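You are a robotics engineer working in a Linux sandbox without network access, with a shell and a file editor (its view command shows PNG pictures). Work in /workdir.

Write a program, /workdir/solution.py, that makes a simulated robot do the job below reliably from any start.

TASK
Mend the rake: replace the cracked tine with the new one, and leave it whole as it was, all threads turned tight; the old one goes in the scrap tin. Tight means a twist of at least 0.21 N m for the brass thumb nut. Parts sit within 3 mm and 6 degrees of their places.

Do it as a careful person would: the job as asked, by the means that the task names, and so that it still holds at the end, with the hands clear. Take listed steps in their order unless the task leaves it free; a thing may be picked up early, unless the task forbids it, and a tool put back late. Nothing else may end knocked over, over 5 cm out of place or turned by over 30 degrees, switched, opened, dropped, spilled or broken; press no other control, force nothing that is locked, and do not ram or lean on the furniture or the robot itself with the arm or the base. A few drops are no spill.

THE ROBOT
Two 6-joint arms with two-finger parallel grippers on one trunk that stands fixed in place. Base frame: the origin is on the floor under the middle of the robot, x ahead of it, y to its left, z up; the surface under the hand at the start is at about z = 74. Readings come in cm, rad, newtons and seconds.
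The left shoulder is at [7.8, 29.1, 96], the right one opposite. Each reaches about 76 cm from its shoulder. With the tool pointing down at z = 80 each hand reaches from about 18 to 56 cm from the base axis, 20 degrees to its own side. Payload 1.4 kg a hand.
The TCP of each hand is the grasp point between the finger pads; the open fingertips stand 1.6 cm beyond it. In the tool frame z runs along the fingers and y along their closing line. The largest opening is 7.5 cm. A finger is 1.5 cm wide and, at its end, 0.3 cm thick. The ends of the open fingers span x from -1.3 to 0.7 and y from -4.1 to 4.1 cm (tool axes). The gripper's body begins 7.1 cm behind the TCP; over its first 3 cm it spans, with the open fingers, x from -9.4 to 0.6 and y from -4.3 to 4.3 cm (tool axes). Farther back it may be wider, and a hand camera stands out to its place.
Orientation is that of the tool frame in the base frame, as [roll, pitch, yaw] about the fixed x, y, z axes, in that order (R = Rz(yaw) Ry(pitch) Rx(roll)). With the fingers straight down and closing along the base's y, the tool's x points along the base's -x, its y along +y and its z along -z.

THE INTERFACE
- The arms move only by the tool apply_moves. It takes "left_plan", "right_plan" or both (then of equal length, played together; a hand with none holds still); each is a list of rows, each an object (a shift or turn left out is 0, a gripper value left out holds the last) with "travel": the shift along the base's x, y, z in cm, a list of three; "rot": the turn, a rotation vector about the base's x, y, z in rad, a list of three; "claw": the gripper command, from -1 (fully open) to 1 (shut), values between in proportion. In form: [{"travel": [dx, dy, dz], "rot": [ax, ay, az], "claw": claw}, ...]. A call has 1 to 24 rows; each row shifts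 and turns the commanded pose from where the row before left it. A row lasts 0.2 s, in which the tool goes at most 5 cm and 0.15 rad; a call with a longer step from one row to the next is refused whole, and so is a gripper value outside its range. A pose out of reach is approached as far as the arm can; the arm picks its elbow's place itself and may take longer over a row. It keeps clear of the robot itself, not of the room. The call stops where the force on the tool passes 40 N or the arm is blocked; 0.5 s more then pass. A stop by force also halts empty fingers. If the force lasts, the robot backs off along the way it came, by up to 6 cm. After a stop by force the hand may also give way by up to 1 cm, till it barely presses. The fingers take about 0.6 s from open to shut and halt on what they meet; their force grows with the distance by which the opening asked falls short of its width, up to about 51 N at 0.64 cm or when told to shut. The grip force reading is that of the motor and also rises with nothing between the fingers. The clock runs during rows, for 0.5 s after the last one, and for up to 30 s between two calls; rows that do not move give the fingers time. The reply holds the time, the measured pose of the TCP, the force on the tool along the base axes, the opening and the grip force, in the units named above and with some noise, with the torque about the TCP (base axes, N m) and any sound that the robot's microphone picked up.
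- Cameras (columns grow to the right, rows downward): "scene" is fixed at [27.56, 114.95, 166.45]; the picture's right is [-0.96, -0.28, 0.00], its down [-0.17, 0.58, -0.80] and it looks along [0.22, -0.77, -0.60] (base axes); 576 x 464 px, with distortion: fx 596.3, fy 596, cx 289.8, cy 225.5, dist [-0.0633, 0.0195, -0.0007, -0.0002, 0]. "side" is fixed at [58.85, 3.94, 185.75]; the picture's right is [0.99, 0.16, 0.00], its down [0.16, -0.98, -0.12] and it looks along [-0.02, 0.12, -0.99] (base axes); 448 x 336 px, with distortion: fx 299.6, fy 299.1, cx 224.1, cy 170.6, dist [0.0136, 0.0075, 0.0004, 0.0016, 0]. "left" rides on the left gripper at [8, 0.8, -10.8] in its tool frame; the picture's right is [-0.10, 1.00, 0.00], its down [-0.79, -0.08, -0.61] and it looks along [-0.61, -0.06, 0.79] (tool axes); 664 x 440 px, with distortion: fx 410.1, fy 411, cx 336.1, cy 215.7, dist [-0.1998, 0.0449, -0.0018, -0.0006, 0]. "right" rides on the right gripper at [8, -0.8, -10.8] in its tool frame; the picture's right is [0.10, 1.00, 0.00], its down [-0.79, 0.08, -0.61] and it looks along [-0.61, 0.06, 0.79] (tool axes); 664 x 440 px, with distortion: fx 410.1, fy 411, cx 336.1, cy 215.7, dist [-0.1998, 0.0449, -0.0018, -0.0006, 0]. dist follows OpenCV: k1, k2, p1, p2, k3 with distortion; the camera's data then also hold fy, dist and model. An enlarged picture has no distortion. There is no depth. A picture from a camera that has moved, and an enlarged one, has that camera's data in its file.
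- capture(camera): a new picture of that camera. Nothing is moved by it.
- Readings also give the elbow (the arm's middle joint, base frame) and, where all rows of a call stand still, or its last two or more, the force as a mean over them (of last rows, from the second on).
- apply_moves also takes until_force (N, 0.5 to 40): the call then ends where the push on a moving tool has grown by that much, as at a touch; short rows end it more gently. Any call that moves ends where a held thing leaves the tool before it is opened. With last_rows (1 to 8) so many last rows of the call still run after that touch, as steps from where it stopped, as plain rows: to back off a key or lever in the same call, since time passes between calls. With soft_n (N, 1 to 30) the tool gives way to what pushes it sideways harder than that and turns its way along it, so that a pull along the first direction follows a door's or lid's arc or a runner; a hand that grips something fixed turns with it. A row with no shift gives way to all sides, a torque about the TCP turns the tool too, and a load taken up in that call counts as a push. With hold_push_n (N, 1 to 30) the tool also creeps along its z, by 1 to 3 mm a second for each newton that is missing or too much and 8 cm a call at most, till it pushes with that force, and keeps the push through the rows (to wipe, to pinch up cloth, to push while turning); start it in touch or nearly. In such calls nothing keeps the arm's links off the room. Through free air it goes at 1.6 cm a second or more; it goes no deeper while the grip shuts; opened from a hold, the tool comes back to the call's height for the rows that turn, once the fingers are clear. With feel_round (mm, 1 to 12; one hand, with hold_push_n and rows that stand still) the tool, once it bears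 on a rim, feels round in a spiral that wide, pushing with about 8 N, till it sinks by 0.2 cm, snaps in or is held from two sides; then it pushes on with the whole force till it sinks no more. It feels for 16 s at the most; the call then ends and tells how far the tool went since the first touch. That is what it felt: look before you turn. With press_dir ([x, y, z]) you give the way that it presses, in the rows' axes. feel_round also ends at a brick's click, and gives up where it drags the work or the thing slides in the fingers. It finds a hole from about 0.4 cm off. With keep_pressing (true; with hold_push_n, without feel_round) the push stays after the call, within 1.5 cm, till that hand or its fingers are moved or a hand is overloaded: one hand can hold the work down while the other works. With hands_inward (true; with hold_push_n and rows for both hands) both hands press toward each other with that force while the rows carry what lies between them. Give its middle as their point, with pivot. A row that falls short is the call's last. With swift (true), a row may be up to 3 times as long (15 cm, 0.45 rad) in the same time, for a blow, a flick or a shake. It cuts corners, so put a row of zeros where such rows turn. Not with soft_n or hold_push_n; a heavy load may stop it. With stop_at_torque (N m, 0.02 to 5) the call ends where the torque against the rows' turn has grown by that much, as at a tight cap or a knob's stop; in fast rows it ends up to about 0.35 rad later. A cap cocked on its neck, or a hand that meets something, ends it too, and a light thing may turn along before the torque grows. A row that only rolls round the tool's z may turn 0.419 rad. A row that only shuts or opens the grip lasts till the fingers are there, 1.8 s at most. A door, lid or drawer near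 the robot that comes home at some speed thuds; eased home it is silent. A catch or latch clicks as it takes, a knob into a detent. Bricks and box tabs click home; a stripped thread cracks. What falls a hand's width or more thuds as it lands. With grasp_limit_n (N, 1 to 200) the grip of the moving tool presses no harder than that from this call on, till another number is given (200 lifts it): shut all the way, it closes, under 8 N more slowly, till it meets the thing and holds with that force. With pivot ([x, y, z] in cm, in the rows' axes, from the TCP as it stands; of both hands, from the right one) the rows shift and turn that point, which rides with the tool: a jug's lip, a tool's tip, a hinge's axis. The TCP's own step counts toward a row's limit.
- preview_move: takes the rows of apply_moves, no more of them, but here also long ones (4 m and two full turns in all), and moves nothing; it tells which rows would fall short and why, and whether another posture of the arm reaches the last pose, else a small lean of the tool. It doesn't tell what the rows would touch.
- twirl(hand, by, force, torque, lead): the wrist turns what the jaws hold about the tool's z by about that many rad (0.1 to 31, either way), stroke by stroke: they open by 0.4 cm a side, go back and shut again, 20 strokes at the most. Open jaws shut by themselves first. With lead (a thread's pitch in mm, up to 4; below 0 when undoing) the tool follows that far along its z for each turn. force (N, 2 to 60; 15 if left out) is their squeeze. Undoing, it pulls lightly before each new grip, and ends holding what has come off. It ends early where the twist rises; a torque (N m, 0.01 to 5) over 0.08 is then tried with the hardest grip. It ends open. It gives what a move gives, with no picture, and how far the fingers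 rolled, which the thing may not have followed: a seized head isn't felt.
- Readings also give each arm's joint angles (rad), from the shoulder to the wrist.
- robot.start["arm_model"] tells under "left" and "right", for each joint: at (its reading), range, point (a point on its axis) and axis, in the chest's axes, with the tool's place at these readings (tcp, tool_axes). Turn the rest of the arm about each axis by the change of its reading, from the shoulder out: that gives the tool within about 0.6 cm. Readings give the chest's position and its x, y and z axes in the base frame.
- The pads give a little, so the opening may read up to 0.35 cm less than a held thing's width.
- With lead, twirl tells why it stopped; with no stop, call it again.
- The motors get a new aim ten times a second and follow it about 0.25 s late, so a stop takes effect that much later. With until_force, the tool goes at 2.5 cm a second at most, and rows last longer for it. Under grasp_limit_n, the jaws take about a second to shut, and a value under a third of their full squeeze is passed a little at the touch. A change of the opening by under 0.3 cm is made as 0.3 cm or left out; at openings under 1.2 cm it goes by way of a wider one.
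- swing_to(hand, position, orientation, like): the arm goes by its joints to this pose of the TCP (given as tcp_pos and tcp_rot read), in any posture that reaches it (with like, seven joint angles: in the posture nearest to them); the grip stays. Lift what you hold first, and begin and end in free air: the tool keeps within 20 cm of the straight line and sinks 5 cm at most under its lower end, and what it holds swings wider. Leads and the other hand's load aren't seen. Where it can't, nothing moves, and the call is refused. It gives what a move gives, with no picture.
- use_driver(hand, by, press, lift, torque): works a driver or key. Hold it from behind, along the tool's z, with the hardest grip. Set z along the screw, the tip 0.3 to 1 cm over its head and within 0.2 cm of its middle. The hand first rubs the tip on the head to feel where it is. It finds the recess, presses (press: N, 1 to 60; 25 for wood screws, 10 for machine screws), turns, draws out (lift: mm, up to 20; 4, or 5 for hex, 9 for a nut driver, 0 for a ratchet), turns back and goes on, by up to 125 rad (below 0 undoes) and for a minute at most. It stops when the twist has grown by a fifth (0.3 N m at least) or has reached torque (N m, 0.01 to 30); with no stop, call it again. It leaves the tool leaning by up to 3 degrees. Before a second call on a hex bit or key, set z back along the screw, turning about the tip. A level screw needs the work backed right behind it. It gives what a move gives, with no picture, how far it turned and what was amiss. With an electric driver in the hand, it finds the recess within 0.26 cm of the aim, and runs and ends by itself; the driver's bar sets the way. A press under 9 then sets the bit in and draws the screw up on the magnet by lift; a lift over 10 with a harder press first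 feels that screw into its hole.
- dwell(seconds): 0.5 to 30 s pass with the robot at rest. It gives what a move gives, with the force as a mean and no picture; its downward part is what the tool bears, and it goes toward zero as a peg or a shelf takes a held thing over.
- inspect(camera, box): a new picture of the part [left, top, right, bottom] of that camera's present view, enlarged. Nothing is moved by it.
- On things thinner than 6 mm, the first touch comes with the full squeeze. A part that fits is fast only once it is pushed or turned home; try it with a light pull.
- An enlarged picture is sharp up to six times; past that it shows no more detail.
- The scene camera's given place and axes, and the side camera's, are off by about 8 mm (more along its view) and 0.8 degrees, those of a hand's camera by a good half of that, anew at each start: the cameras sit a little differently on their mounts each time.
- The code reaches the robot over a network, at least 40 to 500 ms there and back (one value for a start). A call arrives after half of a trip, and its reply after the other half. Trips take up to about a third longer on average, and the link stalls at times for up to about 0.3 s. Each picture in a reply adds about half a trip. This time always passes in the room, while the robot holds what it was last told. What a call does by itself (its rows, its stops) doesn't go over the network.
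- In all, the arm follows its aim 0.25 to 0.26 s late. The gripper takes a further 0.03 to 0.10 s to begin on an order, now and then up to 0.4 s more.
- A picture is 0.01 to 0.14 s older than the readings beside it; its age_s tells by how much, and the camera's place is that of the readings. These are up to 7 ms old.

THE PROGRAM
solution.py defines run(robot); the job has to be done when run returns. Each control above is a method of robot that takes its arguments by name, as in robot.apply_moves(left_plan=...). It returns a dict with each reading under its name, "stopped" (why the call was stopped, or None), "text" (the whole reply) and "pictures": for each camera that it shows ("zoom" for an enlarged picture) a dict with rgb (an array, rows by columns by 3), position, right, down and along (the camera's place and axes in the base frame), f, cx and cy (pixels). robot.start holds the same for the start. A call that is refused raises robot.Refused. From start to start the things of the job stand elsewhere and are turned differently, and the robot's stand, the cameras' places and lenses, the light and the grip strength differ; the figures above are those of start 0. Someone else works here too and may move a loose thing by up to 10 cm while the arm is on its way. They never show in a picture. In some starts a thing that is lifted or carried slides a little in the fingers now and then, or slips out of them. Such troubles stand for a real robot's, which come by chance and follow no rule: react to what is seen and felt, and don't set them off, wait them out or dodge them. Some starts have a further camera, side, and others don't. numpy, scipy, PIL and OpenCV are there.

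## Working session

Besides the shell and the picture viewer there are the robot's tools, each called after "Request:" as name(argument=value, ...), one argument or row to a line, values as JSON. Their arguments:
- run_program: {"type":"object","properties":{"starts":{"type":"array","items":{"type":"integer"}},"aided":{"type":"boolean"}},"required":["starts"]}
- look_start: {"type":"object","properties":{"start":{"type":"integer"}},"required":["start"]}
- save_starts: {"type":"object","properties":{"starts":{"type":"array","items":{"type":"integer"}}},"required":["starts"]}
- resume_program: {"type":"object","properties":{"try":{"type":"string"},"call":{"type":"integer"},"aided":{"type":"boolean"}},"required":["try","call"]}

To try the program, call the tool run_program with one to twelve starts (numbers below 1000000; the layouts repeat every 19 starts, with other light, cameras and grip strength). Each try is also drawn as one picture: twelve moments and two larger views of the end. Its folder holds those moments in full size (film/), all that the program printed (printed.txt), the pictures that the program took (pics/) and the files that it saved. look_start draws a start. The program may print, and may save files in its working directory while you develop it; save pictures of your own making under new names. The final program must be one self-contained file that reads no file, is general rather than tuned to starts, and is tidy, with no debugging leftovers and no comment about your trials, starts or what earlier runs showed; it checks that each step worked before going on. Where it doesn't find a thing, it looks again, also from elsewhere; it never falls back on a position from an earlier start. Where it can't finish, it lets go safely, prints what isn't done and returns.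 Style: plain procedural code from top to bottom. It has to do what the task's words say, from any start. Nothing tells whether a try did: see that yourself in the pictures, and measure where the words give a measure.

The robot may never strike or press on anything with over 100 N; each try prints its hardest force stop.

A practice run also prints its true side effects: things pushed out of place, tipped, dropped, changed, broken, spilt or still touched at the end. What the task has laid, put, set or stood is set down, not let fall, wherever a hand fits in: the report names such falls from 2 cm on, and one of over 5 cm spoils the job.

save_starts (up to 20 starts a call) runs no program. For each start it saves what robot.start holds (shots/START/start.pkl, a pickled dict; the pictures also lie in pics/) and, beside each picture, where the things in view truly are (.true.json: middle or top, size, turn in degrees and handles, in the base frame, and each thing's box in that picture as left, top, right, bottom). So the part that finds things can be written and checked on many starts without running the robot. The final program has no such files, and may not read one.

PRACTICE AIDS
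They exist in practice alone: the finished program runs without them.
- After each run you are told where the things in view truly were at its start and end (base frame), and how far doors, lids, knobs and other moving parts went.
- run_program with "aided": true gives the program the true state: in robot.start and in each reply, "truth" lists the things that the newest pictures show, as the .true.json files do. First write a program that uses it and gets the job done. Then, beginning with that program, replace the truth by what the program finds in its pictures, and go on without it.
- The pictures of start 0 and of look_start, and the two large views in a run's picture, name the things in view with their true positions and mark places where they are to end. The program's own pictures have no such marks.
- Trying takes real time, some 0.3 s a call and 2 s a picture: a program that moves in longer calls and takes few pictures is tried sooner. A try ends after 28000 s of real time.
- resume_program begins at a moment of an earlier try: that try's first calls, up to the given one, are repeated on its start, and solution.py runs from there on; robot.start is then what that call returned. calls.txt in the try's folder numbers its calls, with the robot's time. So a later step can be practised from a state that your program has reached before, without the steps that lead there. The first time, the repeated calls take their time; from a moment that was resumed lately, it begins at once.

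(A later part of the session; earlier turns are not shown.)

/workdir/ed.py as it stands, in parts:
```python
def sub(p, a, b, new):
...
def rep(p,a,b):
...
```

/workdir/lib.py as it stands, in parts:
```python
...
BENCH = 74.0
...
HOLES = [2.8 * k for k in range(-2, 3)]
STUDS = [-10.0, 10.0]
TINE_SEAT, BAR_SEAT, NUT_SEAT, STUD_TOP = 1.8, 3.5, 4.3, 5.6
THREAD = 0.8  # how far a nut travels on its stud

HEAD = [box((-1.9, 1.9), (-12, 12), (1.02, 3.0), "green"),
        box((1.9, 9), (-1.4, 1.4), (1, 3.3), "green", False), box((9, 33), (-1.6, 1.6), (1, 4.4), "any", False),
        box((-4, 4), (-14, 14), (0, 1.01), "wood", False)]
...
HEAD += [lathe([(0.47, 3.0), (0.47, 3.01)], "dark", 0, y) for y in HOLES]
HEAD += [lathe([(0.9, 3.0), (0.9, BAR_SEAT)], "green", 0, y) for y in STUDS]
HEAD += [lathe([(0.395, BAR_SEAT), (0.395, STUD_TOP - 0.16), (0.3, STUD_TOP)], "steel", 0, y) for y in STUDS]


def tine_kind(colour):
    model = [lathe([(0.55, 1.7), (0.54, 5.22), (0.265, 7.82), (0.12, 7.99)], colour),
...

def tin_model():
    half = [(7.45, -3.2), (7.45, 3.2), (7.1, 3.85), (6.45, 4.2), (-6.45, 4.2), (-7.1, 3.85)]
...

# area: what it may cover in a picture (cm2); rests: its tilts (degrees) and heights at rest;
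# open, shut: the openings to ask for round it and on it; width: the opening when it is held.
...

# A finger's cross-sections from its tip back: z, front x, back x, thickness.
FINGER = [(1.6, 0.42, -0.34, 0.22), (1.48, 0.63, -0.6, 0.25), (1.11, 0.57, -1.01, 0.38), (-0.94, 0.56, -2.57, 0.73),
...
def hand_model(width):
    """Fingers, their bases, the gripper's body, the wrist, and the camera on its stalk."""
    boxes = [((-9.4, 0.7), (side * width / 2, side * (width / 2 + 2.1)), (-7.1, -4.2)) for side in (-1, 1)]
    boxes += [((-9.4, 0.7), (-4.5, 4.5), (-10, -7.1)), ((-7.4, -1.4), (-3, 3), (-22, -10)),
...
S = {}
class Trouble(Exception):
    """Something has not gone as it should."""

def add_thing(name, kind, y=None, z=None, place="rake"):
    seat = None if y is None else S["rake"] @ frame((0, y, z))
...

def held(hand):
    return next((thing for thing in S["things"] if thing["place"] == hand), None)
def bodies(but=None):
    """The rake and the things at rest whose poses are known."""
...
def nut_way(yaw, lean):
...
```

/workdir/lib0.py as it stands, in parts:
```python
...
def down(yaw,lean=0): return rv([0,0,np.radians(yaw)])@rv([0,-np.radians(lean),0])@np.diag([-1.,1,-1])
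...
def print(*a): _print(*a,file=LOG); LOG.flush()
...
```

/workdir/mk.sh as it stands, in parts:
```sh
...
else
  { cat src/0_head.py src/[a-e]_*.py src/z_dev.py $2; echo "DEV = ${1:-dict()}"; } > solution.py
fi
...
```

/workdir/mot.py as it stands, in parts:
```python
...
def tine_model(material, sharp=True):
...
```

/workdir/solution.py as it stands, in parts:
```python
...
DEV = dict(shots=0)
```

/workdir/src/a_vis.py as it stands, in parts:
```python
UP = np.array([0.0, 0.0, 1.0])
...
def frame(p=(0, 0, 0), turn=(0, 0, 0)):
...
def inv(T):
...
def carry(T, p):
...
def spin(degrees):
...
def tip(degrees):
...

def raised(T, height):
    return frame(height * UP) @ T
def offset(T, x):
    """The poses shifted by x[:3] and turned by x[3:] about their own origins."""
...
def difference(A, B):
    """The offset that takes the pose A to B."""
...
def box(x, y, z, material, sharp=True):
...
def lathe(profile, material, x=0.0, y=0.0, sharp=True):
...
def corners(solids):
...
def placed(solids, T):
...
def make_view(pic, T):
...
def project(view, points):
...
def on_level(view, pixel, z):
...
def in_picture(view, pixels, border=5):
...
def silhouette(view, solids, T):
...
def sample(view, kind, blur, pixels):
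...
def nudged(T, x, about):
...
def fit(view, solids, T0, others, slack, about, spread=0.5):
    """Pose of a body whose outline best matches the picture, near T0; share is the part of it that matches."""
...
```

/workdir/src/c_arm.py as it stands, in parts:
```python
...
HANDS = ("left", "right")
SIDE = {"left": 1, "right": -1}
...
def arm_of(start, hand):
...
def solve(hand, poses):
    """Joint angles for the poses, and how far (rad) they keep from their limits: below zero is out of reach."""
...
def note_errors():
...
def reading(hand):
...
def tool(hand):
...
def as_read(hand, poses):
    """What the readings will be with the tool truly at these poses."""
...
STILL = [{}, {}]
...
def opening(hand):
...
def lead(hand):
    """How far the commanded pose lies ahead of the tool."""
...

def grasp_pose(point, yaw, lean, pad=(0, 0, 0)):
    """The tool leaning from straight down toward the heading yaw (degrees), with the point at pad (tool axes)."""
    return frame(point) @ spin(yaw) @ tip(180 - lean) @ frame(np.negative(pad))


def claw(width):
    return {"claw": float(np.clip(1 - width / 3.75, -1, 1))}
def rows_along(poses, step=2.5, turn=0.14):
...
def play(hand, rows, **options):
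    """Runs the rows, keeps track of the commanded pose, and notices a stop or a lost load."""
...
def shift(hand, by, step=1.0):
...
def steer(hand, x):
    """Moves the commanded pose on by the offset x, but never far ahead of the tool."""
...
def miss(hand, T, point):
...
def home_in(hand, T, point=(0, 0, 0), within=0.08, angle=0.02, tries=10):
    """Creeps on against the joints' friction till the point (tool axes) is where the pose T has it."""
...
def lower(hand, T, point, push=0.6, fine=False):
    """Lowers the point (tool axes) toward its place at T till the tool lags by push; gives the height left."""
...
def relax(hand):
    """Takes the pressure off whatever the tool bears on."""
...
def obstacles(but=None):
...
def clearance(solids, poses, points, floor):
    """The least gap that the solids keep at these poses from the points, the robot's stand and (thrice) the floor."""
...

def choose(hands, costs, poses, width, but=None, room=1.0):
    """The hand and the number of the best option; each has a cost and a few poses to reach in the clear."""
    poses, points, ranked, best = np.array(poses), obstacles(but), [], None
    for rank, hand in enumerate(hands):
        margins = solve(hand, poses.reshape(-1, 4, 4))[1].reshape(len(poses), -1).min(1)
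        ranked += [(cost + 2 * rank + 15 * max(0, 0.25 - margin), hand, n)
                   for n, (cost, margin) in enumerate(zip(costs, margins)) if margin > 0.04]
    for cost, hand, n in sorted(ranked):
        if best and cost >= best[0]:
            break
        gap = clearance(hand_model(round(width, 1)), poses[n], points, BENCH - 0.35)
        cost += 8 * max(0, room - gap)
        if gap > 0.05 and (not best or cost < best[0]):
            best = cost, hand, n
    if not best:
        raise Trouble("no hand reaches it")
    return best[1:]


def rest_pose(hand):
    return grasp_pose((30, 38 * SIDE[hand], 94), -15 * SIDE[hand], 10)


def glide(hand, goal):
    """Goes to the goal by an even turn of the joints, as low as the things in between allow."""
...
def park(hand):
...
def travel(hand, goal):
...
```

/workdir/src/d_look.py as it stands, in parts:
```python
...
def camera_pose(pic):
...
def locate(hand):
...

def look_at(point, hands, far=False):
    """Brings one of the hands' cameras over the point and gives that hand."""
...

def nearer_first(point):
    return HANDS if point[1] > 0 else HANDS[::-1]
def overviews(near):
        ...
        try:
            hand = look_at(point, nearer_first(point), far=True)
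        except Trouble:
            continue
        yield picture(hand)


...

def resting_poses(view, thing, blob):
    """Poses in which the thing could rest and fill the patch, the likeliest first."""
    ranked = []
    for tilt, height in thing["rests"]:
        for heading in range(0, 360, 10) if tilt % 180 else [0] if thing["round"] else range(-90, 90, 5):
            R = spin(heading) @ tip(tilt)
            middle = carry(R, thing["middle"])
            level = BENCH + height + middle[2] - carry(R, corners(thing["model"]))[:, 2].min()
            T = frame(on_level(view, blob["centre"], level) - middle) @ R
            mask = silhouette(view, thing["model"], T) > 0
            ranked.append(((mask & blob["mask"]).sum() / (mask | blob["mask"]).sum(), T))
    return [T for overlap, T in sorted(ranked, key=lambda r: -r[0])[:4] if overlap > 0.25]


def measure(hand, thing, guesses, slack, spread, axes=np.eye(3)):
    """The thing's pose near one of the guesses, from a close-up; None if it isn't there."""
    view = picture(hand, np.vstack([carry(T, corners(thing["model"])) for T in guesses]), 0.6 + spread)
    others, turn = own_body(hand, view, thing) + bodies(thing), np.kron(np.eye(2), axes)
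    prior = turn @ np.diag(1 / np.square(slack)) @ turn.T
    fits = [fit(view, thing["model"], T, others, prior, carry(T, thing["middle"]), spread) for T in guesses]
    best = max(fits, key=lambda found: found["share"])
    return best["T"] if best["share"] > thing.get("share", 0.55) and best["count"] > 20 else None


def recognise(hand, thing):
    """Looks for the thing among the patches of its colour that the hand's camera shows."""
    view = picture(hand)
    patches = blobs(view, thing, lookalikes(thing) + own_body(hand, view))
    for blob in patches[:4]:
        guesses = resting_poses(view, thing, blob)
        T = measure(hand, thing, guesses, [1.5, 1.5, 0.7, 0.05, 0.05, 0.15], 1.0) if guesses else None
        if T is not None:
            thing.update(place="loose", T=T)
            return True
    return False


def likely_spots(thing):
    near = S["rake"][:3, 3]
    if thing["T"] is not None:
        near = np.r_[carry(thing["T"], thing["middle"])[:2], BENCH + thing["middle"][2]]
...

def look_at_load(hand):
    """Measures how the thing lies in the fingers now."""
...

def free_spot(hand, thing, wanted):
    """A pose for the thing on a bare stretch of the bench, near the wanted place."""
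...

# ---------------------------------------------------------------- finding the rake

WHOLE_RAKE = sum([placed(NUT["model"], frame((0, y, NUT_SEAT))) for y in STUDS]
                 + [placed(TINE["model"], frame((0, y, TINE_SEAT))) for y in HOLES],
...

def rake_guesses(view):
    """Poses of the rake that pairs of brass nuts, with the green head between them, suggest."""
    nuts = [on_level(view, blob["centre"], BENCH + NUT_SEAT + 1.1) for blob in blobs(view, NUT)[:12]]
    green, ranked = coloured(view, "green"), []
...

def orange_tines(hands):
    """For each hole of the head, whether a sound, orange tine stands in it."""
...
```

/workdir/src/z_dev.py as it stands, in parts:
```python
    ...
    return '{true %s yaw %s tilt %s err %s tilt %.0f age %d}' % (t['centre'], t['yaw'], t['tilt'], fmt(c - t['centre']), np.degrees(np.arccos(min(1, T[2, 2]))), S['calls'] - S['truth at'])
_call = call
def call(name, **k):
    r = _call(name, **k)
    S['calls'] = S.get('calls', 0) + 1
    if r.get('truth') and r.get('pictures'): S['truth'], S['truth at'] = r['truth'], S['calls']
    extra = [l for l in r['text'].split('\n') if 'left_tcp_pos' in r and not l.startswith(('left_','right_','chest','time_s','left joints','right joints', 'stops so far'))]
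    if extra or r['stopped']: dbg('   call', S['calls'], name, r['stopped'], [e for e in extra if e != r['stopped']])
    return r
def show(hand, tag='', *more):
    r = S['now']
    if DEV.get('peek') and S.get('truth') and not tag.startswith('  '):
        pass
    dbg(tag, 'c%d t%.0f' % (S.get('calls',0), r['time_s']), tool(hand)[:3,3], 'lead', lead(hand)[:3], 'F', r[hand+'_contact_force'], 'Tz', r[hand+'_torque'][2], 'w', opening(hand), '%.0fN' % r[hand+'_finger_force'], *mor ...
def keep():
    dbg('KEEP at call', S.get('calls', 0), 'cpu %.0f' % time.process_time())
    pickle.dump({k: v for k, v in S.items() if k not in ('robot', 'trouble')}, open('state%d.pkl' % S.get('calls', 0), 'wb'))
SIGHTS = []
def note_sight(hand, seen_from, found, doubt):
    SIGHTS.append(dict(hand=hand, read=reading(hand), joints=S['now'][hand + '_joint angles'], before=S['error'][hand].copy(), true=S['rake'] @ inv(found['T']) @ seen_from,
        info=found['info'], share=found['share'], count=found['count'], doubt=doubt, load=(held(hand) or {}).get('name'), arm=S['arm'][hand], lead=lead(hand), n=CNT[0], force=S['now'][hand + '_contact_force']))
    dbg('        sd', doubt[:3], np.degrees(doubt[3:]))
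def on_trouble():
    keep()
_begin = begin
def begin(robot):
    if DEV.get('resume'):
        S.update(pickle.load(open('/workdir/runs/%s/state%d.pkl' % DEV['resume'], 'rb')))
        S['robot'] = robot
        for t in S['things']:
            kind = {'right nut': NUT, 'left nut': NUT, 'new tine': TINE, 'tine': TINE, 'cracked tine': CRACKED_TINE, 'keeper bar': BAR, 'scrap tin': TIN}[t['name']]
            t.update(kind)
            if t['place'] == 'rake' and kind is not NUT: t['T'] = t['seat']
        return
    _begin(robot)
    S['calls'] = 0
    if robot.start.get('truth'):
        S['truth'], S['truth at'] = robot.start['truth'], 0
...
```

```bash
cd /workdir && python3 - <<'E'
from ed import *
# ---------------------------------------------------------------- things
rep('a_vis.py','''def raised(T, height):''','''def grasp_pose(point, yaw, lean, pad=(0, 0, 0)):
    """The tool leaning from straight down toward the heading yaw (degrees), with the point at pad (tool axes)."""
    return frame(point) @ spin(yaw) @ tip(180 - lean) @ frame(np.negative(pad))


def raised(T, height):''')
sub('c_arm.py','def grasp_pose(','def claw(','')
sub('b_things.py','def tine_kind(','def tin_model','''def tine_model(colour):
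    return [lathe([(0.55, 1.7), (0.54, 5.22), (0.265, 7.82), (0.12, 7.99)], colour),
            lathe([(0.95, 1.2), (0.95, 1.7)], colour), lathe([(0.32, 0.02), (0.455, 0.18), (0.455, 1.2)], colour)]


''')
sub('b_things.py','# area: what it may','# A finger\'s cross','''def nut_way(lean):
    return grasp_pose((0, 0, 1.2), 0, lean, (-0.2, 0, 1.1))


# Each kind of thing is gripped across its y axis, and has:
#   area     what it may cover in a picture (cm2)
#   share    how much of its outline has to match
#   spins    the turns about its z axis that leave it alike
#   rests    the tilts and rolls (degrees) at which it may come to lie
#   lays     the tilts at which it may be put down, with their costs
#   grips    the tool's poses on it, with their costs
#   open, shut, width   the openings to ask for round it and on it, and the one to expect when it is held
#   play, clear   how far it can be off its seat on the rake sideways, and how far it has to rise to come free
ROUND = range(0, 360, 10)
NUT = dict(model=[lathe([(0.9, 0.0), (0.9, 0.7)], "brass"), lathe([(1.47, 0.7), (1.47, 1.61), (1.38, 1.7)], "brass"),
                  lathe([(0.425, 1.7), (0.425, 1.71)], "dark"), lathe([(0.425, -0.01), (0.425, 0.0)], "dark")],
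           colour="brass", middle=(0, 0, 1.1), area=(1.5, 16), share=0.75, spins=ROUND,
           rests=[(tilt, 0) for tilt in (0, 25, 50, 90, 125, 155, 180)],
           lays={0: 0, 12: 2, 24: 4, 50: 9, 90: 11, 100: 12},
           grips=[(abs(lean - 20) / 10, nut_way(lean)) for lean in range(-160, 200, 10)],
           open=3.9, shut=2.05, width=2.88, play=0.35, clear=2.3)
BAR = dict(model=[box((-12, 12), (-1.6, 1.6), (0, 0.78), "any"), box((-12, 12), (-1.6, 1.6), (0.78, 0.8), "steel")]
           + [lathe([(0.65, 0.8), (0.65, 0.81)], "any", x, 0) for x in HOLES]
           + [lathe([(0.5, 0.8), (0.5, 0.81)], "any", x, 0) for x in STUDS],
           colour="grey", middle=(0, 0, 0.4), area=(12, 170), share=0.7, spins=(0, 180),
           rests=[(0, 0), (12, 0), (25, 0), (0, 30), (0, 60)], lays={0: 0, 6: 3},
           grips=[(abs(lean - 28) / 10 + abs(x) + abs(depth - 1.4) * 10, grasp_pose((x, 0, 0.4), 0, lean, (0, 0, depth)))
                  for lean in range(-12, 60, 8) for x in (-4, -2, 0, 2, 4) for depth in (1.4, 1.55)],
           open=4.8, shut=2.3, width=3.15, play=1.2, clear=7.3)
TINE = dict(model=tine_model("orange"), colour="orange", middle=(0, 0, 3.7), area=(2, 20), share=0.65, spins=ROUND,
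            rests=[(tilt, 0) for tilt in (0, 25, 55, 75, 96, 115)], lays={96: 0, 80: 1.5, 68: 3, 56: 4, 45: 5, 30: 7},
            grips=[(abs(lean - 45) / 10 + cost, grasp_pose((0, 0, 4.8), 0, lean, pad)) for lean in range(-123, 146, 6)
                   for cost, pad in ((0, (-0.3, 0, 0.6)), (0.5, (-0.1, 0, 1.1)))],
            open=2.4, shut=0.0, width=1.0, play=1.6, clear=2.3)
CRACKED_TINE = dict(TINE, model=tine_model("grey"), colour="grey", share=0.55)
TIN = dict(model=tin_model(), colour="red", middle=(0, 0, 1.5), area=(30, 220), share=0.4, spins=(0, 180),
           rests=[(0, 0)])
BLOCK = dict(model=[box((-2.3, 17.3), (-2.5, 2.5), (0, 2), "wood")], colour="wood")

''')
rep('b_things.py','''    boxes = [((-9.4, 0.7), (side * width / 2, side * (width / 2 + 2.1)), (-7.1, -4.2)) for side in (-1, 1)]''',
'''    boxes = [((back, 0.7), (side * width / 2, side * (width / 2 + 2.1)), (-7.1, end))
             for side in (-1, 1) for back, end in ((-6.0, -4.2), (-9.4, -5.5))]''')
sub('b_things.py','def add_thing(','def held(','''def add_thing(name, kind, seat=None, place="rake"):
    seat = None if seat is None else S["rake"] @ seat
    S["things"].append(dict(kind, name=name, seat=seat, T=seat if place == "rake" else None, place=place))
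    return S["things"][-1]


def middle(thing):
    return carry(thing["T"], thing["middle"])


def off_seat(thing):
    """How far the thing's middle is from its place on the rake: sideways and upward."""
    way = middle(thing) - carry(thing["seat"], thing["middle"])
    return np.linalg.norm(way[:2]), way[2]


def seated(thing):
    return thing["place"] == "rake" and off_seat(thing)[1] < 0.35 and thing["T"][2, 2] > np.cos(np.radians(4))


def note_pose(thing, T):
    """Records where the thing has been seen at rest."""
    thing.update(T=T, place="loose")
    if thing["seat"] is not None:
        sideways, upward = off_seat(thing)
        if sideways < thing["play"] and -0.6 < upward < thing["clear"] and T[2, 2] > 0.85:
            thing["place"] = "rake"


def at_rest(thing, heading, tilt, roll=0):
    """The thing's pose at those angles with its middle over the origin and its lowest point level with it."""
    R = spin(heading) @ tip(tilt) @ frame(turn=(np.radians(roll), 0, 0))
    return frame(-np.r_[carry(R, thing["middle"])[:2], carry(R, corners(thing["model"]))[:, 2].min()]) @ R


''')
rep('b_things.py','''TINE_SEAT, BAR_SEAT, NUT_SEAT, STUD_TOP = 1.8, 3.5, 4.3, 5.6
''','''TINE_SEATS = [frame((0, y, 1.8)) for y in HOLES]
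BAR_SEAT = frame((0, 0, 3.5)) @ spin(-90)
NUT_SEATS = [frame((0, y, 4.3)) for y in STUDS]
''')
rep('b_things.py','''HEAD += [lathe([(0.9, 3.0), (0.9, BAR_SEAT)], "green", 0, y) for y in STUDS]
HEAD += [lathe([(0.395, BAR_SEAT), (0.395, STUD_TOP - 0.16), (0.3, STUD_TOP)], "steel", 0, y) for y in STUDS]''',
'''HEAD += [lathe([(0.9, 3.0), (0.9, 3.5)], "green", 0, y) for y in STUDS]
HEAD += [lathe([(0.395, 3.5), (0.395, 5.44), (0.3, 5.6)], "steel", 0, y) for y in STUDS]''')

# ---------------------------------------------------------------- arm
sub('c_arm.py','def choose(','def rest_pose(','''def choose(hands, costs, poses, width, but=None, room=1.0):
    """The best hand and option, or None. Each option has a cost and a few poses to reach in the clear.

    After a trouble the costs are shuffled a little, so that another way gets its turn.
    """
    if not len(poses):
        return None
    poses, points, ranked, best = np.array(poses), obstacles(but), [], None
    costs = costs + 0.7 * S["troubles"] * S["dice"].random(len(costs))
    for rank, hand in enumerate(hands):
        margins = solve(hand, poses.reshape(-1, 4, 4))[1].reshape(len(poses), -1).min(1)
        ranked += [(cost + 2 * rank + 15 * max(0, 0.25 - margin), hand, n)
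                   for n, (cost, margin) in enumerate(zip(costs, margins)) if margin > 0.04]
    for cost, hand, n in sorted(ranked):
        if best and cost >= best[0]:
            break
        gap = clearance(hand_model(round(width, 1)), poses[n], points, BENCH - 0.35)
        cost += 8 * max(0, room - gap)
        if gap > 0.05 and (not best or cost < best[0]):
            best = cost, hand, n
    return best and best[1:]


''')

# ---------------------------------------------------------------- looking
sub('d_look.py','def look_at(point','def nearer_first','''def look_at(point, hands, far=False, heading=0):
    """Brings one of the hands' cameras over the point and gives that hand; None if they can't get there."""
    angles = [(yaw, lean) for yaw in range(-90, 91, 15) for lean in (0, 10, 20, 30, 40)]
    poses = [grasp_pose(point, yaw, lean, (-6.2, 0, 21) if far else (-2.4, 0, 13)) for yaw, lean in angles]
    costs = [abs(yaw - heading) / 60 + abs(lean - 10) / 20 for yaw, lean in angles]
    choice = choose(hands, costs, [[T] for T in poses], 7.5, room=1.4)
    if not choice:
        return None
    hand, n = choice
    travel(hand, poses[n])
    if not held(hand) and opening(hand) < 7:
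        play(hand, [claw(7.5)])
    return hand


''')
rep('d_look.py','''        try:
            hand = look_at(point, nearer_first(point), far=True)
        except Trouble:
            continue
        yield picture(hand)''','''        hand = look_at(point, nearer_first(point), far=True)
        if hand:
            yield picture(hand)''')
sub('d_look.py','def resting_poses(','def look_at_load','''def resting_poses(view, thing, blob):
    """Poses in which the thing could fill the patch: for each way of lying, the best heading and the best opposite."""
    found = []
    for tilt, roll in thing["rests"]:
        tries = []
        for heading in [0] if thing["spins"] is ROUND and tilt % 180 == 0 else range(0, 360, 10):
            T = at_rest(thing, heading, tilt, roll)
            centre = carry(T, thing["middle"])
            for level in BENCH + np.array([0, 1.8, 4.3]):
                pose = frame(on_level(view, blob["centre"], level + centre[2]) - centre) @ T
                mask = silhouette(view, thing["model"][:2] if thing["seat"] is not None else thing["model"], pose) > 0
                tries.append((np.count_nonzero(mask & blob["mask"]) / np.count_nonzero(mask | blob["mask"]), pose))
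        tries.sort(key=lambda t: -t[0])
        found += tries[:1] + [t for t in tries if (tilt or roll) and t[1][:3, 1] @ tries[0][1][:3, 1] < 0][:1]
    return [T for overlap, T in found if overlap > max(0.25, 0.6 * max(t[0] for t in found))]


def measure(hand, thing, guesses, slack, spread, axes=np.eye(3), about=None):
    """The thing's pose near one of the guesses, from a close-up; None if it isn't there."""
    view = picture(hand, np.vstack([carry(T, corners(thing["model"])) for T in guesses]), 0.6 + spread)
    others, turn = own_body(hand, view, thing) + bodies(thing), np.kron(np.eye(2), axes)
    prior = turn @ np.diag(1 / np.square(slack)) @ turn.T
    fits = [fit(view, thing["model"], T, others, prior, carry(T, about or thing["middle"]), spread) for T in guesses]
    best = max(fits, key=lambda found: found["share"] * (found["count"] > 20))
    return best["T"] if best["share"] > thing["share"] - 0.02 * min(S["troubles"], 5) and best["count"] > 20 else None


def recognise(hand, thing):
    """Looks for the thing on its seat, if it was last near it, and among the patches of its colour."""
    view, T = locate(hand), None
    if thing["seat"] is not None and thing["T"] is not None and off_seat(thing)[0] < 4:
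        perches = [raised(thing["seat"], height) for height in np.arange(0, thing["clear"] - 0.8, 0.7)]
        T = measure(hand, thing, perches, [0.2, 0.2, 0.4, 0.08, 0.08, 0.03], 0.7)
    for blob in blobs(view, thing, lookalikes(thing) + own_body(hand, view))[:4]:
        guesses = resting_poses(view, thing, blob) if T is None else []
        if guesses:
            T = measure(hand, thing, guesses, [1.5, 1.5, 1.0] + [0.15 if len(guesses) > 1 else 0.04] * 2 + [0.15], 1.0)
    if T is not None:
        note_pose(thing, T)
    return T is not None


def likely_spots(thing):
    near = S["rake"][:3, 3]
    if thing["T"] is not None:
        near = np.r_[middle(thing)[:2], BENCH + 1.5]
        yield near
    for view in overviews(near):
        yield from (blob["spot"] for blob in blobs(view, thing, lookalikes(thing))[:4])


def find(thing, hands=None):
    """Finds a thing, where it was last seen or else anywhere on the bench; gives the hand that sees it."""
    thing["place"], looked = "lost", []
    for spot in likely_spots(thing):
        if all(np.linalg.norm(spot - other) > 3 for other in looked):
            looked.append(spot)
            for heading in (0, -45 * np.sign(spot[1])):
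                hand = look_at(spot, hands or nearer_first(spot), thing["spins"] is not ROUND, heading)
                if hand and recognise(hand, thing):
                    dbg('found', thing['name'], thing['place'], off_truth(thing))  #DBG
                    return hand
    raise Trouble("the %s is nowhere to be seen" % thing["name"])


def look_again(hand, thing):
    """Measures a thing anew from close by; tells whether it is about where it was."""
    T = measure(hand, thing, [thing["T"]], [0.6, 0.6, 0.4, 0.05, 0.05, 0.06], 0.9)
    if T is None:
        thing["place"] = "lost"
    else:
        note_pose(thing, T)
    return T is not None


''')
sub('d_look.py','def free_spot(','# ---------------------------------------------------------------- finding the rake','''def free_spot(hand, thing):
    """A pose on a bare stretch of the bench before the rake, turned so that a hand can get at the thing there."""
    round_ = thing["spins"] is ROUND
    wanted = carry(S["rake"], thing["aside"])
    size = np.ptp(corners(thing["model"]), axis=0)
    size = (size[[size.argmax()] * 2] if round_ else size[1::-1]) + 4.6
    for away in ((0, 0), (-7, 0), (0, 12), (-7, 12), (0, -12), (-7, -12)):
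        centre = wanted + (away[0], away[1] * SIDE[hand], 0)
        if not look_at(centre, [hand], far=True):
            continue
        view = locate(hand)
        cells = centre + np.mgrid[-14:14:0.2, -26:26:0.2, 0:1].transpose(1, 2, 3, 0)[:, :, 0]
        pixels, patch = project(view, cells), np.ones((5, 5))
        tone = cv2.medianBlur(sample(view, "tones", 0.8, pixels), 5)
        rough = cv2.blur((cv2.dilate(tone, patch) - cv2.erode(tone, patch)).max(2), (5, 5))
        view["hidden"] = sum(silhouette(view, *body) for body in bodies() + own_body(hand, view))
        rough[~in_picture(view, pixels) | (sample(view, "hidden", 0.8, pixels) > 0.3) | (cells[..., 0] < 24)] = 1
        worst = cv2.dilate(rough, np.ones((size / 0.2).astype(int)), borderValue=1)
        cost = np.linalg.norm(cells - wanted, axis=2) + 100 * np.maximum(0, worst - 0.2)
        best = np.unravel_index(cost.argmin(), cost.shape)
        dbg('free spot', cells[best], worst[best]); save_map(rough, worst)  #DBG
        if worst[best] < 0.3 + 0.03 * S["troubles"]:
            x, y, _ = cells[best] - S["arm"][hand]["point"][0]
            return frame(cells[best]) @ spin(90 + round_ * np.degrees(np.arctan2(y, x)))
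    raise Trouble("there is no room on the bench for the %s" % thing["name"])


def find_block(hand, tine):
    """Places the block in which the tine stands, by its row of dark holes."""
    view, foot = picture(hand), frame(np.r_[tine["T"][:2, 3], BENCH])
    row = [(x, 0, 2) for x in np.arange(3, 17, 1.5)]
    poses = [foot @ spin(heading) for heading in range(360)]
    light = sample(view, "tones", 1.5, project(view, np.array([carry(T, row) for T in poses])))[..., 0]
    contrast = np.clip(light[:, 1::2] - light[:, ::2], -0.2, 0.2).sum(1)
    dbg('block', contrast.max(), contrast.argmax(), carry(poses[contrast.argmax()], (7.5, 0, 1)), [t['centre'] for t in S.get('truth', []) if t['name'] == 'tine block'])  #DBG
    if contrast.max() > 0.35:
        note_pose(add_thing("tine block", BLOCK), poses[contrast.argmax()])


''')
sub('d_look.py','WHOLE_RAKE =','def rake_guesses','''WHOLE_RAKE = sum([placed(NUT["model"], T) for T in NUT_SEATS] + [placed(TINE["model"], T) for T in TINE_SEATS],
                 HEAD + placed(BAR["model"], BAR_SEAT))


''')
rep('d_look.py','BENCH + NUT_SEAT + 1.1)','BENCH + 5.4)')
sub('d_look.py','def orange_tines(',None,'''def face_rake():
    """Brings a hand's camera before the rake's head; gives the hand and its view."""
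    hand = look_at(carry(S["rake"], (0, 0, 5)), sorted(HANDS[::-1], key=lambda hand: bool(held(hand))))
    if not hand:
        raise Trouble("no hand gets to the rake")
    return hand, locate(hand)


def orange_tines():
    """For each hole of the head, whether a sound, orange tine stands in it."""
    view = face_rake()[1]
    view["orange"] = coloured(view, "orange")
    shafts = carry(S["rake"], [[(0, y, z) for z in np.linspace(5, 8.5, 12)] for y in HOLES])
    return sample(view, "orange", 0.8, project(view, shafts)).mean(1) > 0.4


def check_tines():
    """Measures how each of the tines in the head stands, and finds those that have left it."""
    hand = face_rake()[0]
    for tine in S["tines"]:
        if tine["place"] == "rake":
            leaning = [nudged(tine["seat"], np.array([0, 0, 0.3, x, y, 0]), carry(tine["seat"], (0, 0, 1.2)))
                       for x in (-0.2, 0.2) for y in (-0.2, 0.2)]
            for guesses in ([tine["seat"]], leaning):
                T = measure(hand, tine, guesses, [0.1, 0.1, 0.2, 0.1, 0.1, 0.02], 0.9, about=(0, 0, 1.2))
                if T is not None:
                    note_pose(tine, T)
                    break
            else:
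                tine["place"] = "lost"
            dbg('   tine', tine['place'], seated(tine), off_truth(tine))  #DBG
            if seated(tine):
                tine["T"] = tine["seat"]
    find_lost()


def find_lost():
    for thing in S["things"]:
        if thing["place"] == "lost":
            find(thing)
''')
E
cat > src/e_job.py <<'E'


# ---------------------------------------------------------------- taking and placing

# Where to try next when a part catches on a rim: along the camera's line of sight, and across it.
ASIDES = [(0, 0), (-0.15, 0), (0.15, 0), (0, 0.15), (0, -0.15), (-0.25, 0.2), (0.25, -0.2), (-0.25, -0.2), (0.25, 0.2)]


def backed(T):
    return T @ frame((0, 0, -4))


def reach_for(hand, thing, way):
    """Brings the open fingers round the thing; way is the tool's pose in its axes."""
    play(hand, [claw(thing["open"])])
    travel(hand, backed(thing["T"] @ way))
    locate(hand)
    if not look_again(hand, thing):
        raise Trouble("the %s is not where it was" % thing["name"])
    goal = thing["T"] @ way
    home_in(hand, backed(goal), within=0.15, tries=5)
    shift(hand, 4 * goal[:3, 2], 0.7)
    home_in(hand, goal)
    show(hand, 'reached', thing['name'], miss(hand, goal, np.zeros(3)), off_truth(thing))  #DBG


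def grip(hand, thing):
    play(hand, [claw(thing["shut"])], grasp_limit_n=200)
    if abs(opening(hand) - thing["width"]) > 0.4:
        thing["place"] = "lost"
        play(hand, [claw(thing["open"])])
        raise Trouble("the fingers missed the %s" % thing["name"])


def note_grip(hand, thing):
    """Records how the thing lies between the fingers, which have centred it and squared it up."""
    T = inv(tool(hand)) @ thing["T"]
    at = carry(T, thing["middle"]) * (1, 0, 1)
    thing.update(place=hand, grip=frame(at) @ tip(np.degrees(np.arctan2(T[0, 2], T[2, 2]))) @ frame(-np.array(thing["middle"])))


def lift(hand, height):
    """Raises the load straight up, in steps that make good what it pulls the tool aside."""
    thing, goal = held(hand), raised(tool(hand), height)
    for _ in range(int(height) + 8):
        x = difference(tool(hand), goal)
        if x[2] < 0.25:
            return
        steer(hand, np.r_[0.8 * x[:2], min(1.0, x[2] + 0.15), 0.5 * x[3:]])
        show(hand, '  lift', x[:3], np.degrees(x[3:]), off_truth(held(hand)))  #DBG
    let_go(hand)
    raise Trouble("the %s does not come up" % thing["name"])


def rise_needed(thing):
    """How far the thing has to be lifted to be free of what is round it."""
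    sideways, upward = off_seat(thing)
    return max(2.3, thing["clear"] - upward if sideways < thing["play"] else 0)


def take(thing):
    """Picks the thing up, with the hand and the grip that suit it best."""
    ways = [(cost, angle, way) for angle in thing["spins"] for cost, way in thing["grips"]]
    poses = [thing["T"] @ spin(angle) @ way for cost, angle, way in ways]
    ways, poses = zip(*[(way, T) for way, T in zip(ways, poses) if T[2, 2] < -0.4 and abs(T[2, 1]) < 0.75])
    costs = [way[0] + 10 * max(0, abs(T[2, 1]) - 0.09) for way, T in zip(ways, poses)]
    options = [[T, backed(T), raised(T, rise_needed(thing))] for T in poses]
    choice = choose(thing["hands"], costs, options, thing["open"], thing, 0.45)
    if not choice:
        thing["place"] = "lost"
        raise Trouble("no hand gets hold of the %s" % thing["name"])
    hand, (cost, angle, way) = choice[0], ways[choice[1]]
    dbg('take', thing['name'], hand, cost, angles(poses[choice[1]]))  #DBG
    thing["T"] = thing["T"] @ spin(angle)
    reach_for(hand, thing, way)
    grip(hand, thing)
    note_grip(hand, thing)
    lift(hand, rise_needed(thing))


def let_go(hand):
    """Opens the fingers, draws them back and looks where the thing has come to rest."""
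    thing = held(hand)
    relax(hand)
    thing.update(place="lost", T=tool(hand) @ thing["grip"])
    show(hand, 'letting go', off_truth(thing))  #DBG
    play(hand, [claw(thing["open"])] + STILL)
    shift(hand, -4.5 * tool(hand)[:3, 2])
    if not look_again(hand, thing):
        find(thing)
    show(hand, 'let go', thing['place'], off_truth(thing))  #DBG


def put_down(hand, spot):
    """Lays the load down about along the spot's x axis, as near to its best way of lying as the hand can bring it."""
    thing = held(hand)
    lays = [(cost + 3 * abs(np.sin(np.radians(heading))), spot @ at_rest(thing, heading, sign * tilt))
            for heading in thing["spins"] if abs(np.sin(np.radians(heading))) < 0.55
            for tilt, cost in thing["lays"].items() for sign in (-1, 1)]
    options = [[T @ inv(thing["grip"]), backed(T @ inv(thing["grip"])), raised(T, 4) @ inv(thing["grip"])] for _, T in lays]
    choice = choose([hand], [cost for cost, T in lays], options, thing["open"], thing, 0.8)
    if not choice:
        thing["spot"] = None
        raise Trouble("the hand cannot put the %s down there" % thing["name"])
    T = lays[choice[1]][1]
    dbg('lay', lays[choice[1]][0], angles(options[choice[1]][0]))  #DBG
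    travel(hand, raised(T, 4) @ inv(thing["grip"]))
    look_at_load(hand)
    home_in(hand, raised(T, 3.5) @ inv(thing["grip"]), within=0.3, angle=0.06, tries=4)
    lower(hand, T @ inv(thing["grip"]), carry(thing["grip"], thing["middle"]))
    let_go(hand)


def put_aside(thing):
    """Puts the thing that a hand holds on the bench."""
    hand = thing["place"]
    if thing.get("spot") is None:
        thing["spot"] = free_spot(hand, thing)
    put_down(hand, thing["spot"])
    thing["spot"] = None


def in_front(by):
    return -by * S["rake"][:3, 0]


def seat_for(hand):
    """The load's seat, turned so that the hand can bring it there and see the rake meanwhile; None if it can't."""
    thing = held(hand)
    seats = [thing["seat"] @ spin(angle) for angle in thing["spins"]]
    options = [[frame(aside) @ T @ inv(thing["grip"]) for aside in (0.4 * UP, thing["clear"] * UP,
                                                                   thing["clear"] * UP + in_front(4.5))] for T in seats]
    costs = [3 * np.arccos(np.clip(poses[0][:3, 1] @ S["rake"][:3, 1], -1, 1)) for poses in options]
    choice = choose([hand], costs, options, thing["open"], thing, 0.3)
    return choice and seats[choice[1]]


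def fetch(thing):
    """Gets the thing into a hand that can bring it to its seat, if need be by laying it down and gripping it anew."""
    for _ in range(4):
        if thing["place"] not in HANDS:
            take(thing)
        hand = thing["place"]
        T = seat_for(hand)
        if T is not None:
            return hand, T
        put_aside(thing)
    raise Trouble("the %s cannot be turned the right way" % thing["name"])


def hover(hand, T, angle):
    """Looks how the load lies in the fingers and brings it to the pose T; tells whether it was made out."""
    thing, seen = held(hand), look_at_load(hand)
    show(hand, 'hover', seen, off_truth(thing))  #DBG
    home_in(hand, T @ inv(thing["grip"]), thing["grip"][:3, 3], angle=angle)
    return seen


def line_up(hand, T, angle):
    """Brings the load to the pose T over the rake, by way of a place in front of it that gives a good view."""
    thing, before = held(hand), frame(in_front(4.5)) @ T
    travel(hand, before @ inv(thing["grip"]))
    locate(hand)
    if not hover(hand, before, angle):
        put_aside(thing)
        raise Trouble("the %s does not lie in the fingers as it should" % thing["name"])
    shift(hand, -in_front(4.5))
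    locate(hand)
    hover(hand, T, angle)


def sink_in(hand, T, enough, angle):
    """Lowers the load to within that much of its pose T; where it catches, lifts it and tries a little aside."""
    thing = held(hand)
    for n, aside in enumerate(ASIDES):
        across = tool(hand)[:3, 1]
        aim = frame(aside[0] * np.cross(across, UP) + aside[1] * across) @ T
        if n:
            lift(hand, 0.9)
            hover(hand, raised(aim, left + 0.6), angle)
        left = lower(hand, aim @ inv(thing["grip"]), thing["grip"][:3, 3], fine=True)
        show(hand, 'sunk', aside, left, miss(hand, T @ inv(thing['grip']), thing['grip'][:3, 3]), off_truth(thing))  #DBG
        if left < enough:
            return
    raise Trouble("the %s does not go into its place" % thing["name"])


def put_on(thing, height, enough, angle=0.02):
    """Fetches the thing and sets it on the rake, at that height over its seat."""
    hand, T = fetch(thing)
    dbg('put on', thing['name'], hand, angles(T @ inv(thing['grip'])))  #DBG
    line_up(hand, raised(T, thing["clear"] - 0.2), angle)
    sink_in(hand, raised(T, height), enough, angle)
    let_go(hand)
    if thing["place"] != "rake":
        raise Trouble("the %s has not stayed on the rake" % thing["name"])


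def take_off(thing, loosen=take):
    """Gets the thing off the rake, or off whatever it has fallen on, and onto the bench."""
    if thing["place"] not in HANDS and middle(thing)[2] > BENCH + thing["middle"][2] + 0.8:
        thing["spot"] = free_spot(thing["hands"][0], thing)
        (loosen if thing["place"] == "rake" else take)(thing)
    if thing["place"] in HANDS:
        put_aside(thing)


# ---------------------------------------------------------------- the nuts

# Twist (N m) to aim for, and the least that will do: the 0.21 asked for plus the wrist's friction in the reading.
TWIST, LEAST_TWIST = 0.46, 0.36


def sweep(hand, nut, way):
    """The longest run of headings through which the hand, holding it that way, can turn the nut on its stud."""
    yaws = np.arange(-140, 141, 7)
    poses = np.array([nut["seat"] @ spin(yaw) @ way for yaw in yaws])
    margins, points = np.minimum(solve(hand, poses)[1], solve(hand, backed(poses))[1]), obstacles(nut)
    good = {yaw: margin > 0.1 and clearance(hand_model(nut["open"]), [raised(T, 0.3)], points, BENCH) > 0.3
            for yaw, T, margin in zip(yaws, poses, margins)}
    run = max((list(run) for fine, run in groupby(yaws, good.get) if fine), key=len, default=[])
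    spare = max(0, len(run) - 17) // 2
    return run[spare:len(run) - spare]


def reach_round(nut, clockwise):
    """Brings a hand round the nut on its stud; gives the hand, its grip and the headings of its strokes."""
    plans = [(hand, lean, sweep(hand, nut, nut_way(lean))) for hand in HANDS for lean in (20, 25, 30)]
    hand, lean, yaws = max(plans, key=lambda plan: len(plan[2]) - plan[1] / 4)
    if len(yaws) < 6:
        raise Trouble("no hand can turn the %s" % nut["name"])
    dbg('strokes', hand, lean, yaws[0], yaws[-1])  #DBG
    nut["T"] = raised(nut["seat"], off_seat(nut)[1])
    reach_for(hand, nut, spin(min(yaws, key=abs)) @ nut_way(lean))
    gauge(hand, nut)
    return hand, nut_way(lean), yaws[::-1] if clockwise else yaws


def gauge(hand, nut):
    """Measures how high the nut stands on its stud."""
    locate(hand)
    T = measure(hand, nut, [nut["T"]], [0.1, 0.1, 0.4, 0.03, 0.03, 0.02], 0.5)
    if T is None:
        nut["place"] = "lost"
        raise Trouble("the %s is not on its stud" % nut["name"])
    nut.update(place="rake", T=raised(nut["seat"], max(0, T[2, 3] - nut["seat"][2, 3])))
    dbg('   gauge', T[:3, 3] - nut['seat'][:3, 3], off_truth(nut))  #DBG
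    return off_seat(nut)[1]


def stroke(hand, nut, way, to):
    """Rows that swing the hand round the nut's axis to that heading."""
    turn = inv(nut["T"]) @ offset(S["aim"][hand], S["error"][hand]) @ inv(way)
    now = np.degrees(np.arctan2(turn[1, 0], turn[0, 0]))
    yaws = np.linspace(now, to, int(abs(to - now) / 7.5) + 2)
    return rows_along(as_read(hand, [nut["T"] @ spin(yaw) @ way for yaw in yaws]))


def swing_back(hand, nut, way, yaw):
    play(hand, [claw(nut["open"])] + stroke(hand, nut, way, yaw) + STILL)


def grip_nut(hand, nut, way, yaw):
    home_in(hand, nut["T"] @ spin(yaw) @ way, within=0.15, angle=0.05, tries=4)
    grip(hand, nut)


def comes_up(hand):
    """Pulls lightly on what the fingers hold and tells whether it is free."""
    before, pull = reading(hand)[2, 3], (2.4 - lead(hand)[2]) * UP
    play(hand, rows_along([np.eye(4), frame(pull)], 0.7) + STILL)
    rise = reading(hand)[2, 3] - before
    dbg('     pull', rise)  #DBG
    if rise < 0.55:
        shift(hand, -pull)
    return rise >= 0.55


def unscrew(nut):
    hand, way, yaws = reach_round(nut, clockwise=False)
    for n in range(60):
        swing_back(hand, nut, way, yaws[0])
        if n % 4 == 3:
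            gauge(hand, nut)
        grip_nut(hand, nut, way, yaws[0])
        note_grip(hand, nut)
        nut["place"] = "rake"
        play(hand, stroke(hand, nut, way, yaws[-1]))
        show(hand, ' stroke %d' % n, off_truth(nut))  #DBG
        if off_seat(nut)[1] > THREAD - 0.3 and comes_up(hand):
            nut.update(place=hand, T=tool(hand) @ nut["grip"])
            return lift(hand, nut["clear"] - off_seat(nut)[1])
    raise Trouble("the %s does not come off" % nut["name"])


def pull_tight(hand, nut, way, yaws):
    """Turns the gripped nut on in small steps till it is tight; gives the greatest twist that was read."""
    twist = 0.0
    for yaw in np.arange(yaws[0], max(yaws[-1], yaws[0] - 45), -4)[1:]:
        twist = max(twist, play(hand, stroke(hand, nut, way, yaw) + 2 * STILL)[hand + "_torque"][2])
        show(hand, '  tighten', yaw, twist)  #DBG
        if twist > TWIST:
            break
    return twist


def screw_down(nut):
    """Turns the nut down its stud and pulls it tight; tells whether it went down."""
    hand, way, yaws = reach_round(nut, clockwise=True)
    height, snug, twists = off_seat(nut)[1], False, []
    for n in range(60):
        swing_back(hand, nut, way, yaws[0])
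        if n % 3 == 2 or snug:
            height = gauge(hand, nut)
        tight = height < 0.3 and max(twists, default=0) > (TWIST if len(twists) < 4 else LEAST_TWIST)
        if tight or (n > 10 and height > THREAD - 0.15):
            dbg('tight', twists, off_truth(nut))  #DBG
            shift(hand, 3 * UP)
            return tight
        grip_nut(hand, nut, way, yaws[0])
        if snug and height < 0.3:
            twists.append(pull_tight(hand, nut, way, yaws))
        else:
            if height > THREAD - 0.15:
                steer(hand, np.r_[0, 0, -0.7 - lead(hand)[2], 0, 0, 0])
            snug = play(hand, stroke(hand, nut, way, yaws[-1]), stop_at_torque=0.2)["stopped"]
        show(hand, ' stroke %d' % n, off_truth(nut))  #DBG
    raise Trouble("the %s does not get tight" % nut["name"])


def put_nut_on(nut):
    if nut["place"] != "rake":
        put_on(nut, THREAD, 0.25)
    keep()  #DBG
    if not screw_down(nut):
        unscrew(nut)
        raise Trouble("the thread of the %s does not take" % nut["name"])


# ---------------------------------------------------------------- the tines and the keeper bar

def in_tin(tine, tin):
    return tine["place"] == "loose" and (np.abs(carry(inv(tin["T"]), middle(tine))) < (7, 4, 2.5)).all()


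def scrap(tine, tin):
    if tine["place"] == "rake":
        check_tines()
    if not in_tin(tine, tin):
        if tine["place"] not in HANDS:
            take(tine)
        hand = tine["place"]
        if not (look_at(middle(tin), [hand]) and look_again(hand, tin)):
            find(tin)
        put_down(hand, raised(tin["T"], 0.4))
    look_again(find(tine), tin) or find(tin)
    if not in_tin(tine, tin):
        raise Trouble("the cracked tine is not in the tin")


def set_tines():
    """Sees to it that a sound tine stands straight in each hole."""
    for tine in sorted(S["tines"], key=lambda tine: (tine["place"] not in HANDS, tine["place"] != "rake")):
        if tine["colour"] == "orange" and not seated(tine):
            put_on(tine, 0, 0.5)
    check_tines()
    if not all(seated(tine) for tine in S["tines"] if tine["colour"] == "orange"):
        raise Trouble("not every tine stands straight")


def put_bar_on(bar):
    if S["troubles"] and not seated(bar):
        take_off(bar)
        check_tines()
        set_tines()
    if not seated(bar):
        put_on(bar, 0, 0.5, 0.008)
    if not seated(bar):
        raise Trouble("the keeper bar is not down on its seat")
    bar["T"] = bar["seat"]


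# ---------------------------------------------------------------- the job

def survey():
    S["rake"], S["things"] = None, []
    find_rake()
    S["bar"] = add_thing("keeper bar", dict(BAR, hands=HANDS, aside=(-14, 10, 0)), BAR_SEAT)
    S["nuts"] = [add_thing(hands[0] + " nut", dict(NUT, hands=hands, aside=(-9, seat[1, 3], 0)), seat)
                 for hands, seat in zip((HANDS[::-1], HANDS), NUT_SEATS)]
    tine = dict(TINE, hands=HANDS[::-1], aside=(-17, -12, 0))
    S["tines"] = [add_thing("tine", tine, seat) for seat in TINE_SEATS]
    cracked = np.flatnonzero(~orange_tines())
    if len(cracked) != 1:
        raise Trouble("it is not clear which tine is cracked")
    S["cracked tine"] = S["tines"][cracked[0]]
    S["cracked tine"].update(CRACKED_TINE, name="cracked tine")
    S["tines"].append(add_thing("new tine", tine, TINE_SEATS[cracked[0]], "lost"))
    find_block(find(S["tines"][-1]), S["tines"][-1])
    S["tin"] = add_thing("scrap tin", TIN)
    find(S["tin"])


def check_result():
    hand = face_rake()[0]
    for thing in [S["bar"], *S["nuts"], *S["tines"]]:
        if thing is not S["cracked tine"] and not (look_again(hand, thing) and seated(thing)):
            raise Trouble("the %s is not seen in its place" % thing["name"])
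    scrap(S["cracked tine"], S["tin"])


def back_off():
    """Gets the hand that was at work, and what it holds, clear of the rake."""
    hand = S["busy"]
    thing = held(hand)
    if thing:
        thing["T"] = tool(hand) @ thing["grip"]
        return lift(hand, rise_needed(thing))
    if S["now"][hand + "_finger_force"] > 10:
        play(hand, [claw(opening(hand) + 1.0)])
    shift(hand, -3 * tool(hand)[:3, 2])


def attempt(step, tries=8):
    """Does the step, and after a trouble takes stock and goes on with it; gives the last trouble if it fails."""
    for S["troubles"] in range(tries):
        try:
            if S["troubles"]:
                back_off()
                find_lost()
            return step()
        except Trouble as trouble:
            last = trouble
            dbg('TROUBLE', trouble); on_trouble()  #DBG
    return last


def withdraw():
    for hand in HANDS:
        if held(hand):
            put_aside(held(hand))
    for hand in HANDS:
        park(hand)


def begin(robot):
    start = robot.start
    S.update(robot=robot, now=start, rake=None, things=[], busy="right", dice=np.random.default_rng(1),
             aim={}, arm={}, mount={}, camera={}, lens={})
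    S["fixed cameras"] = [camera for camera in start["pictures"] if camera not in HANDS]
    for hand in HANDS:
        pic = start["pictures"][hand]
        S["aim"][hand], S["arm"][hand] = reading(hand), arm_of(start, hand)
        S["mount"][hand] = S["camera"][hand] = inv(reading(hand)) @ camera_pose(pic)
        S["lens"][hand] = make_view(pic, np.eye(4))
    note_errors()


def run(robot):
    steps = [("find the rake, the new tine and the tin", survey),
             ("take the right nut off", lambda: take_off(S["nuts"][0], unscrew)),
             ("take the left nut off", lambda: take_off(S["nuts"][1], unscrew)),
             ("take the keeper bar off", lambda: take_off(S["bar"])),
             ("put the cracked tine in the tin", lambda: scrap(S["cracked tine"], S["tin"])),
             ("set the new tine in", set_tines),
             ("put the keeper bar back", lambda: put_bar_on(S["bar"])),
             ("screw the left nut tight", lambda: put_nut_on(S["nuts"][1])),
             ("screw the right nut tight", lambda: put_nut_on(S["nuts"][0])),
             ("check the result", check_result)]
    begin(robot)
    for n, (what, step) in enumerate(steps):
        if skip_step(n, what): continue  #DBG
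        trouble = attempt(step)
        if trouble:
            print("Not done (%s): %s." % (trouble, "; ".join(what for what, step in steps[n:])))
            break
    trouble = attempt(withdraw, 3)
    if trouble:
        print("The hands are not clear (%s)." % trouble)
E
python3 - <<'E'
from ed import *
sub('z_dev.py','_call = call','def show(','''_call = call
def dropped(k):
    """Fault injection: opens the fingers somewhere along the rows."""
    hand = 'left' if 'left_plan' in k else 'right'
    thing, rows = held(hand), k[hand + '_plan']
    if not thing or not DEV.get('drop') or S.get('drops', 0) >= DEV.get('most', 3): return None
    if DEV.get('only') and not any(o in thing['name'] for o in DEV['only']): return None
    for i, row in enumerate(rows):
        way = np.linalg.norm(row['travel'])
        if RNG.random() < DEV['drop'] * min(way, 1.5) / (60 if 'bar' in thing['name'] else 30): break
    else: return None
    S['drops'] = S.get('drops', 0) + 1
    part = [dict(r) for r in rows[:i + 3]]
    part[i].update(claw(thing['width'] + 1.0))
    r = _call('apply_moves', **{hand + '_plan': part})
    aim = S['aim'][hand]
    for row in part: aim = offset(aim, np.r_[row['travel'], row['rot']])
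    x = difference(aim, reading(hand))
    r = _call('apply_moves', **{hand + '_plan': [dict(travel=x[:3].round(2).tolist(), rot=x[3:].round(3).tolist(), **claw(thing['shut'])), {}, {}]})
    S['calls'] += 1
    dbg('INJECTED DROP', thing['name'], carry(tool(hand) @ thing['grip'], thing['middle']), opening(hand))
    return dict(r, stopped='the held thing left the tool')
def call(name, **k):
    r = (name == 'apply_moves' and dropped(k)) or _call(name, **k)
    S['calls'] = S.get('calls', 0) + 1
    if r.get('truth') and r.get('pictures'): S['truth'], S['truth at'] = r['truth'], S['calls']
    extra = [l for l in r['text'].split('\\n') if 'left_tcp_pos' in r and not l.startswith(('left_','right_','chest','time_s','left joints','right joints', 'stops so far'))]
    if extra or r['stopped']: dbg('   call', S['calls'], name, r['stopped'], [e for e in extra if e != r['stopped']])
    return r
RNG = np.random.default_rng()
''')
sub('z_dev.py',"        for t in S['things']:\n            kind","        return\n",'''        for t in S['things']:
            t.update({'right nut': NUT, 'left nut': NUT, 'new tine': TINE, 'tine': TINE, 'cracked tine': CRACKED_TINE, 'keeper bar': BAR, 'scrap tin': TIN, 'tine block': BLOCK}[t['name']])
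        S['drops'] = 0
''')
rep('z_dev.py',"    dbg('        sd', doubt[:3], np.degrees(doubt[3:]))","    pass")
rep('z_dev.py',"    _begin(robot)\n","    _begin(robot)\n    S['troubles'] = 0\n")
E
sed -i 's/"TROUBLE\\|=====/"TROUBLE\\|^INJECTED\\|^found\\|^block\\|^put on\\|=====/' sm.sh; ./mk.sh final; cp solution.py lib.py; python3 -m pyflakes lib.py 2>/dev/null | head; awk 'length>120' lib.py
```

```text
1585 solution.py
           grips=[(abs(lean - 28) / 10 + abs(x) + abs(depth - 1.4) * 10, grasp_pose((x, 0, 0.4), 0, lean, (0, 0, depth)))
    thing.update(place=hand, grip=frame(at) @ tip(np.degrees(np.arctan2(T[0, 2], T[2, 2]))) @ frame(-np.array(thing["middle"])))
    options = [[T @ inv(thing["grip"]), backed(T @ inv(thing["grip"])), raised(T, 4) @ inv(thing["grip"])] for _, T in lays]
```

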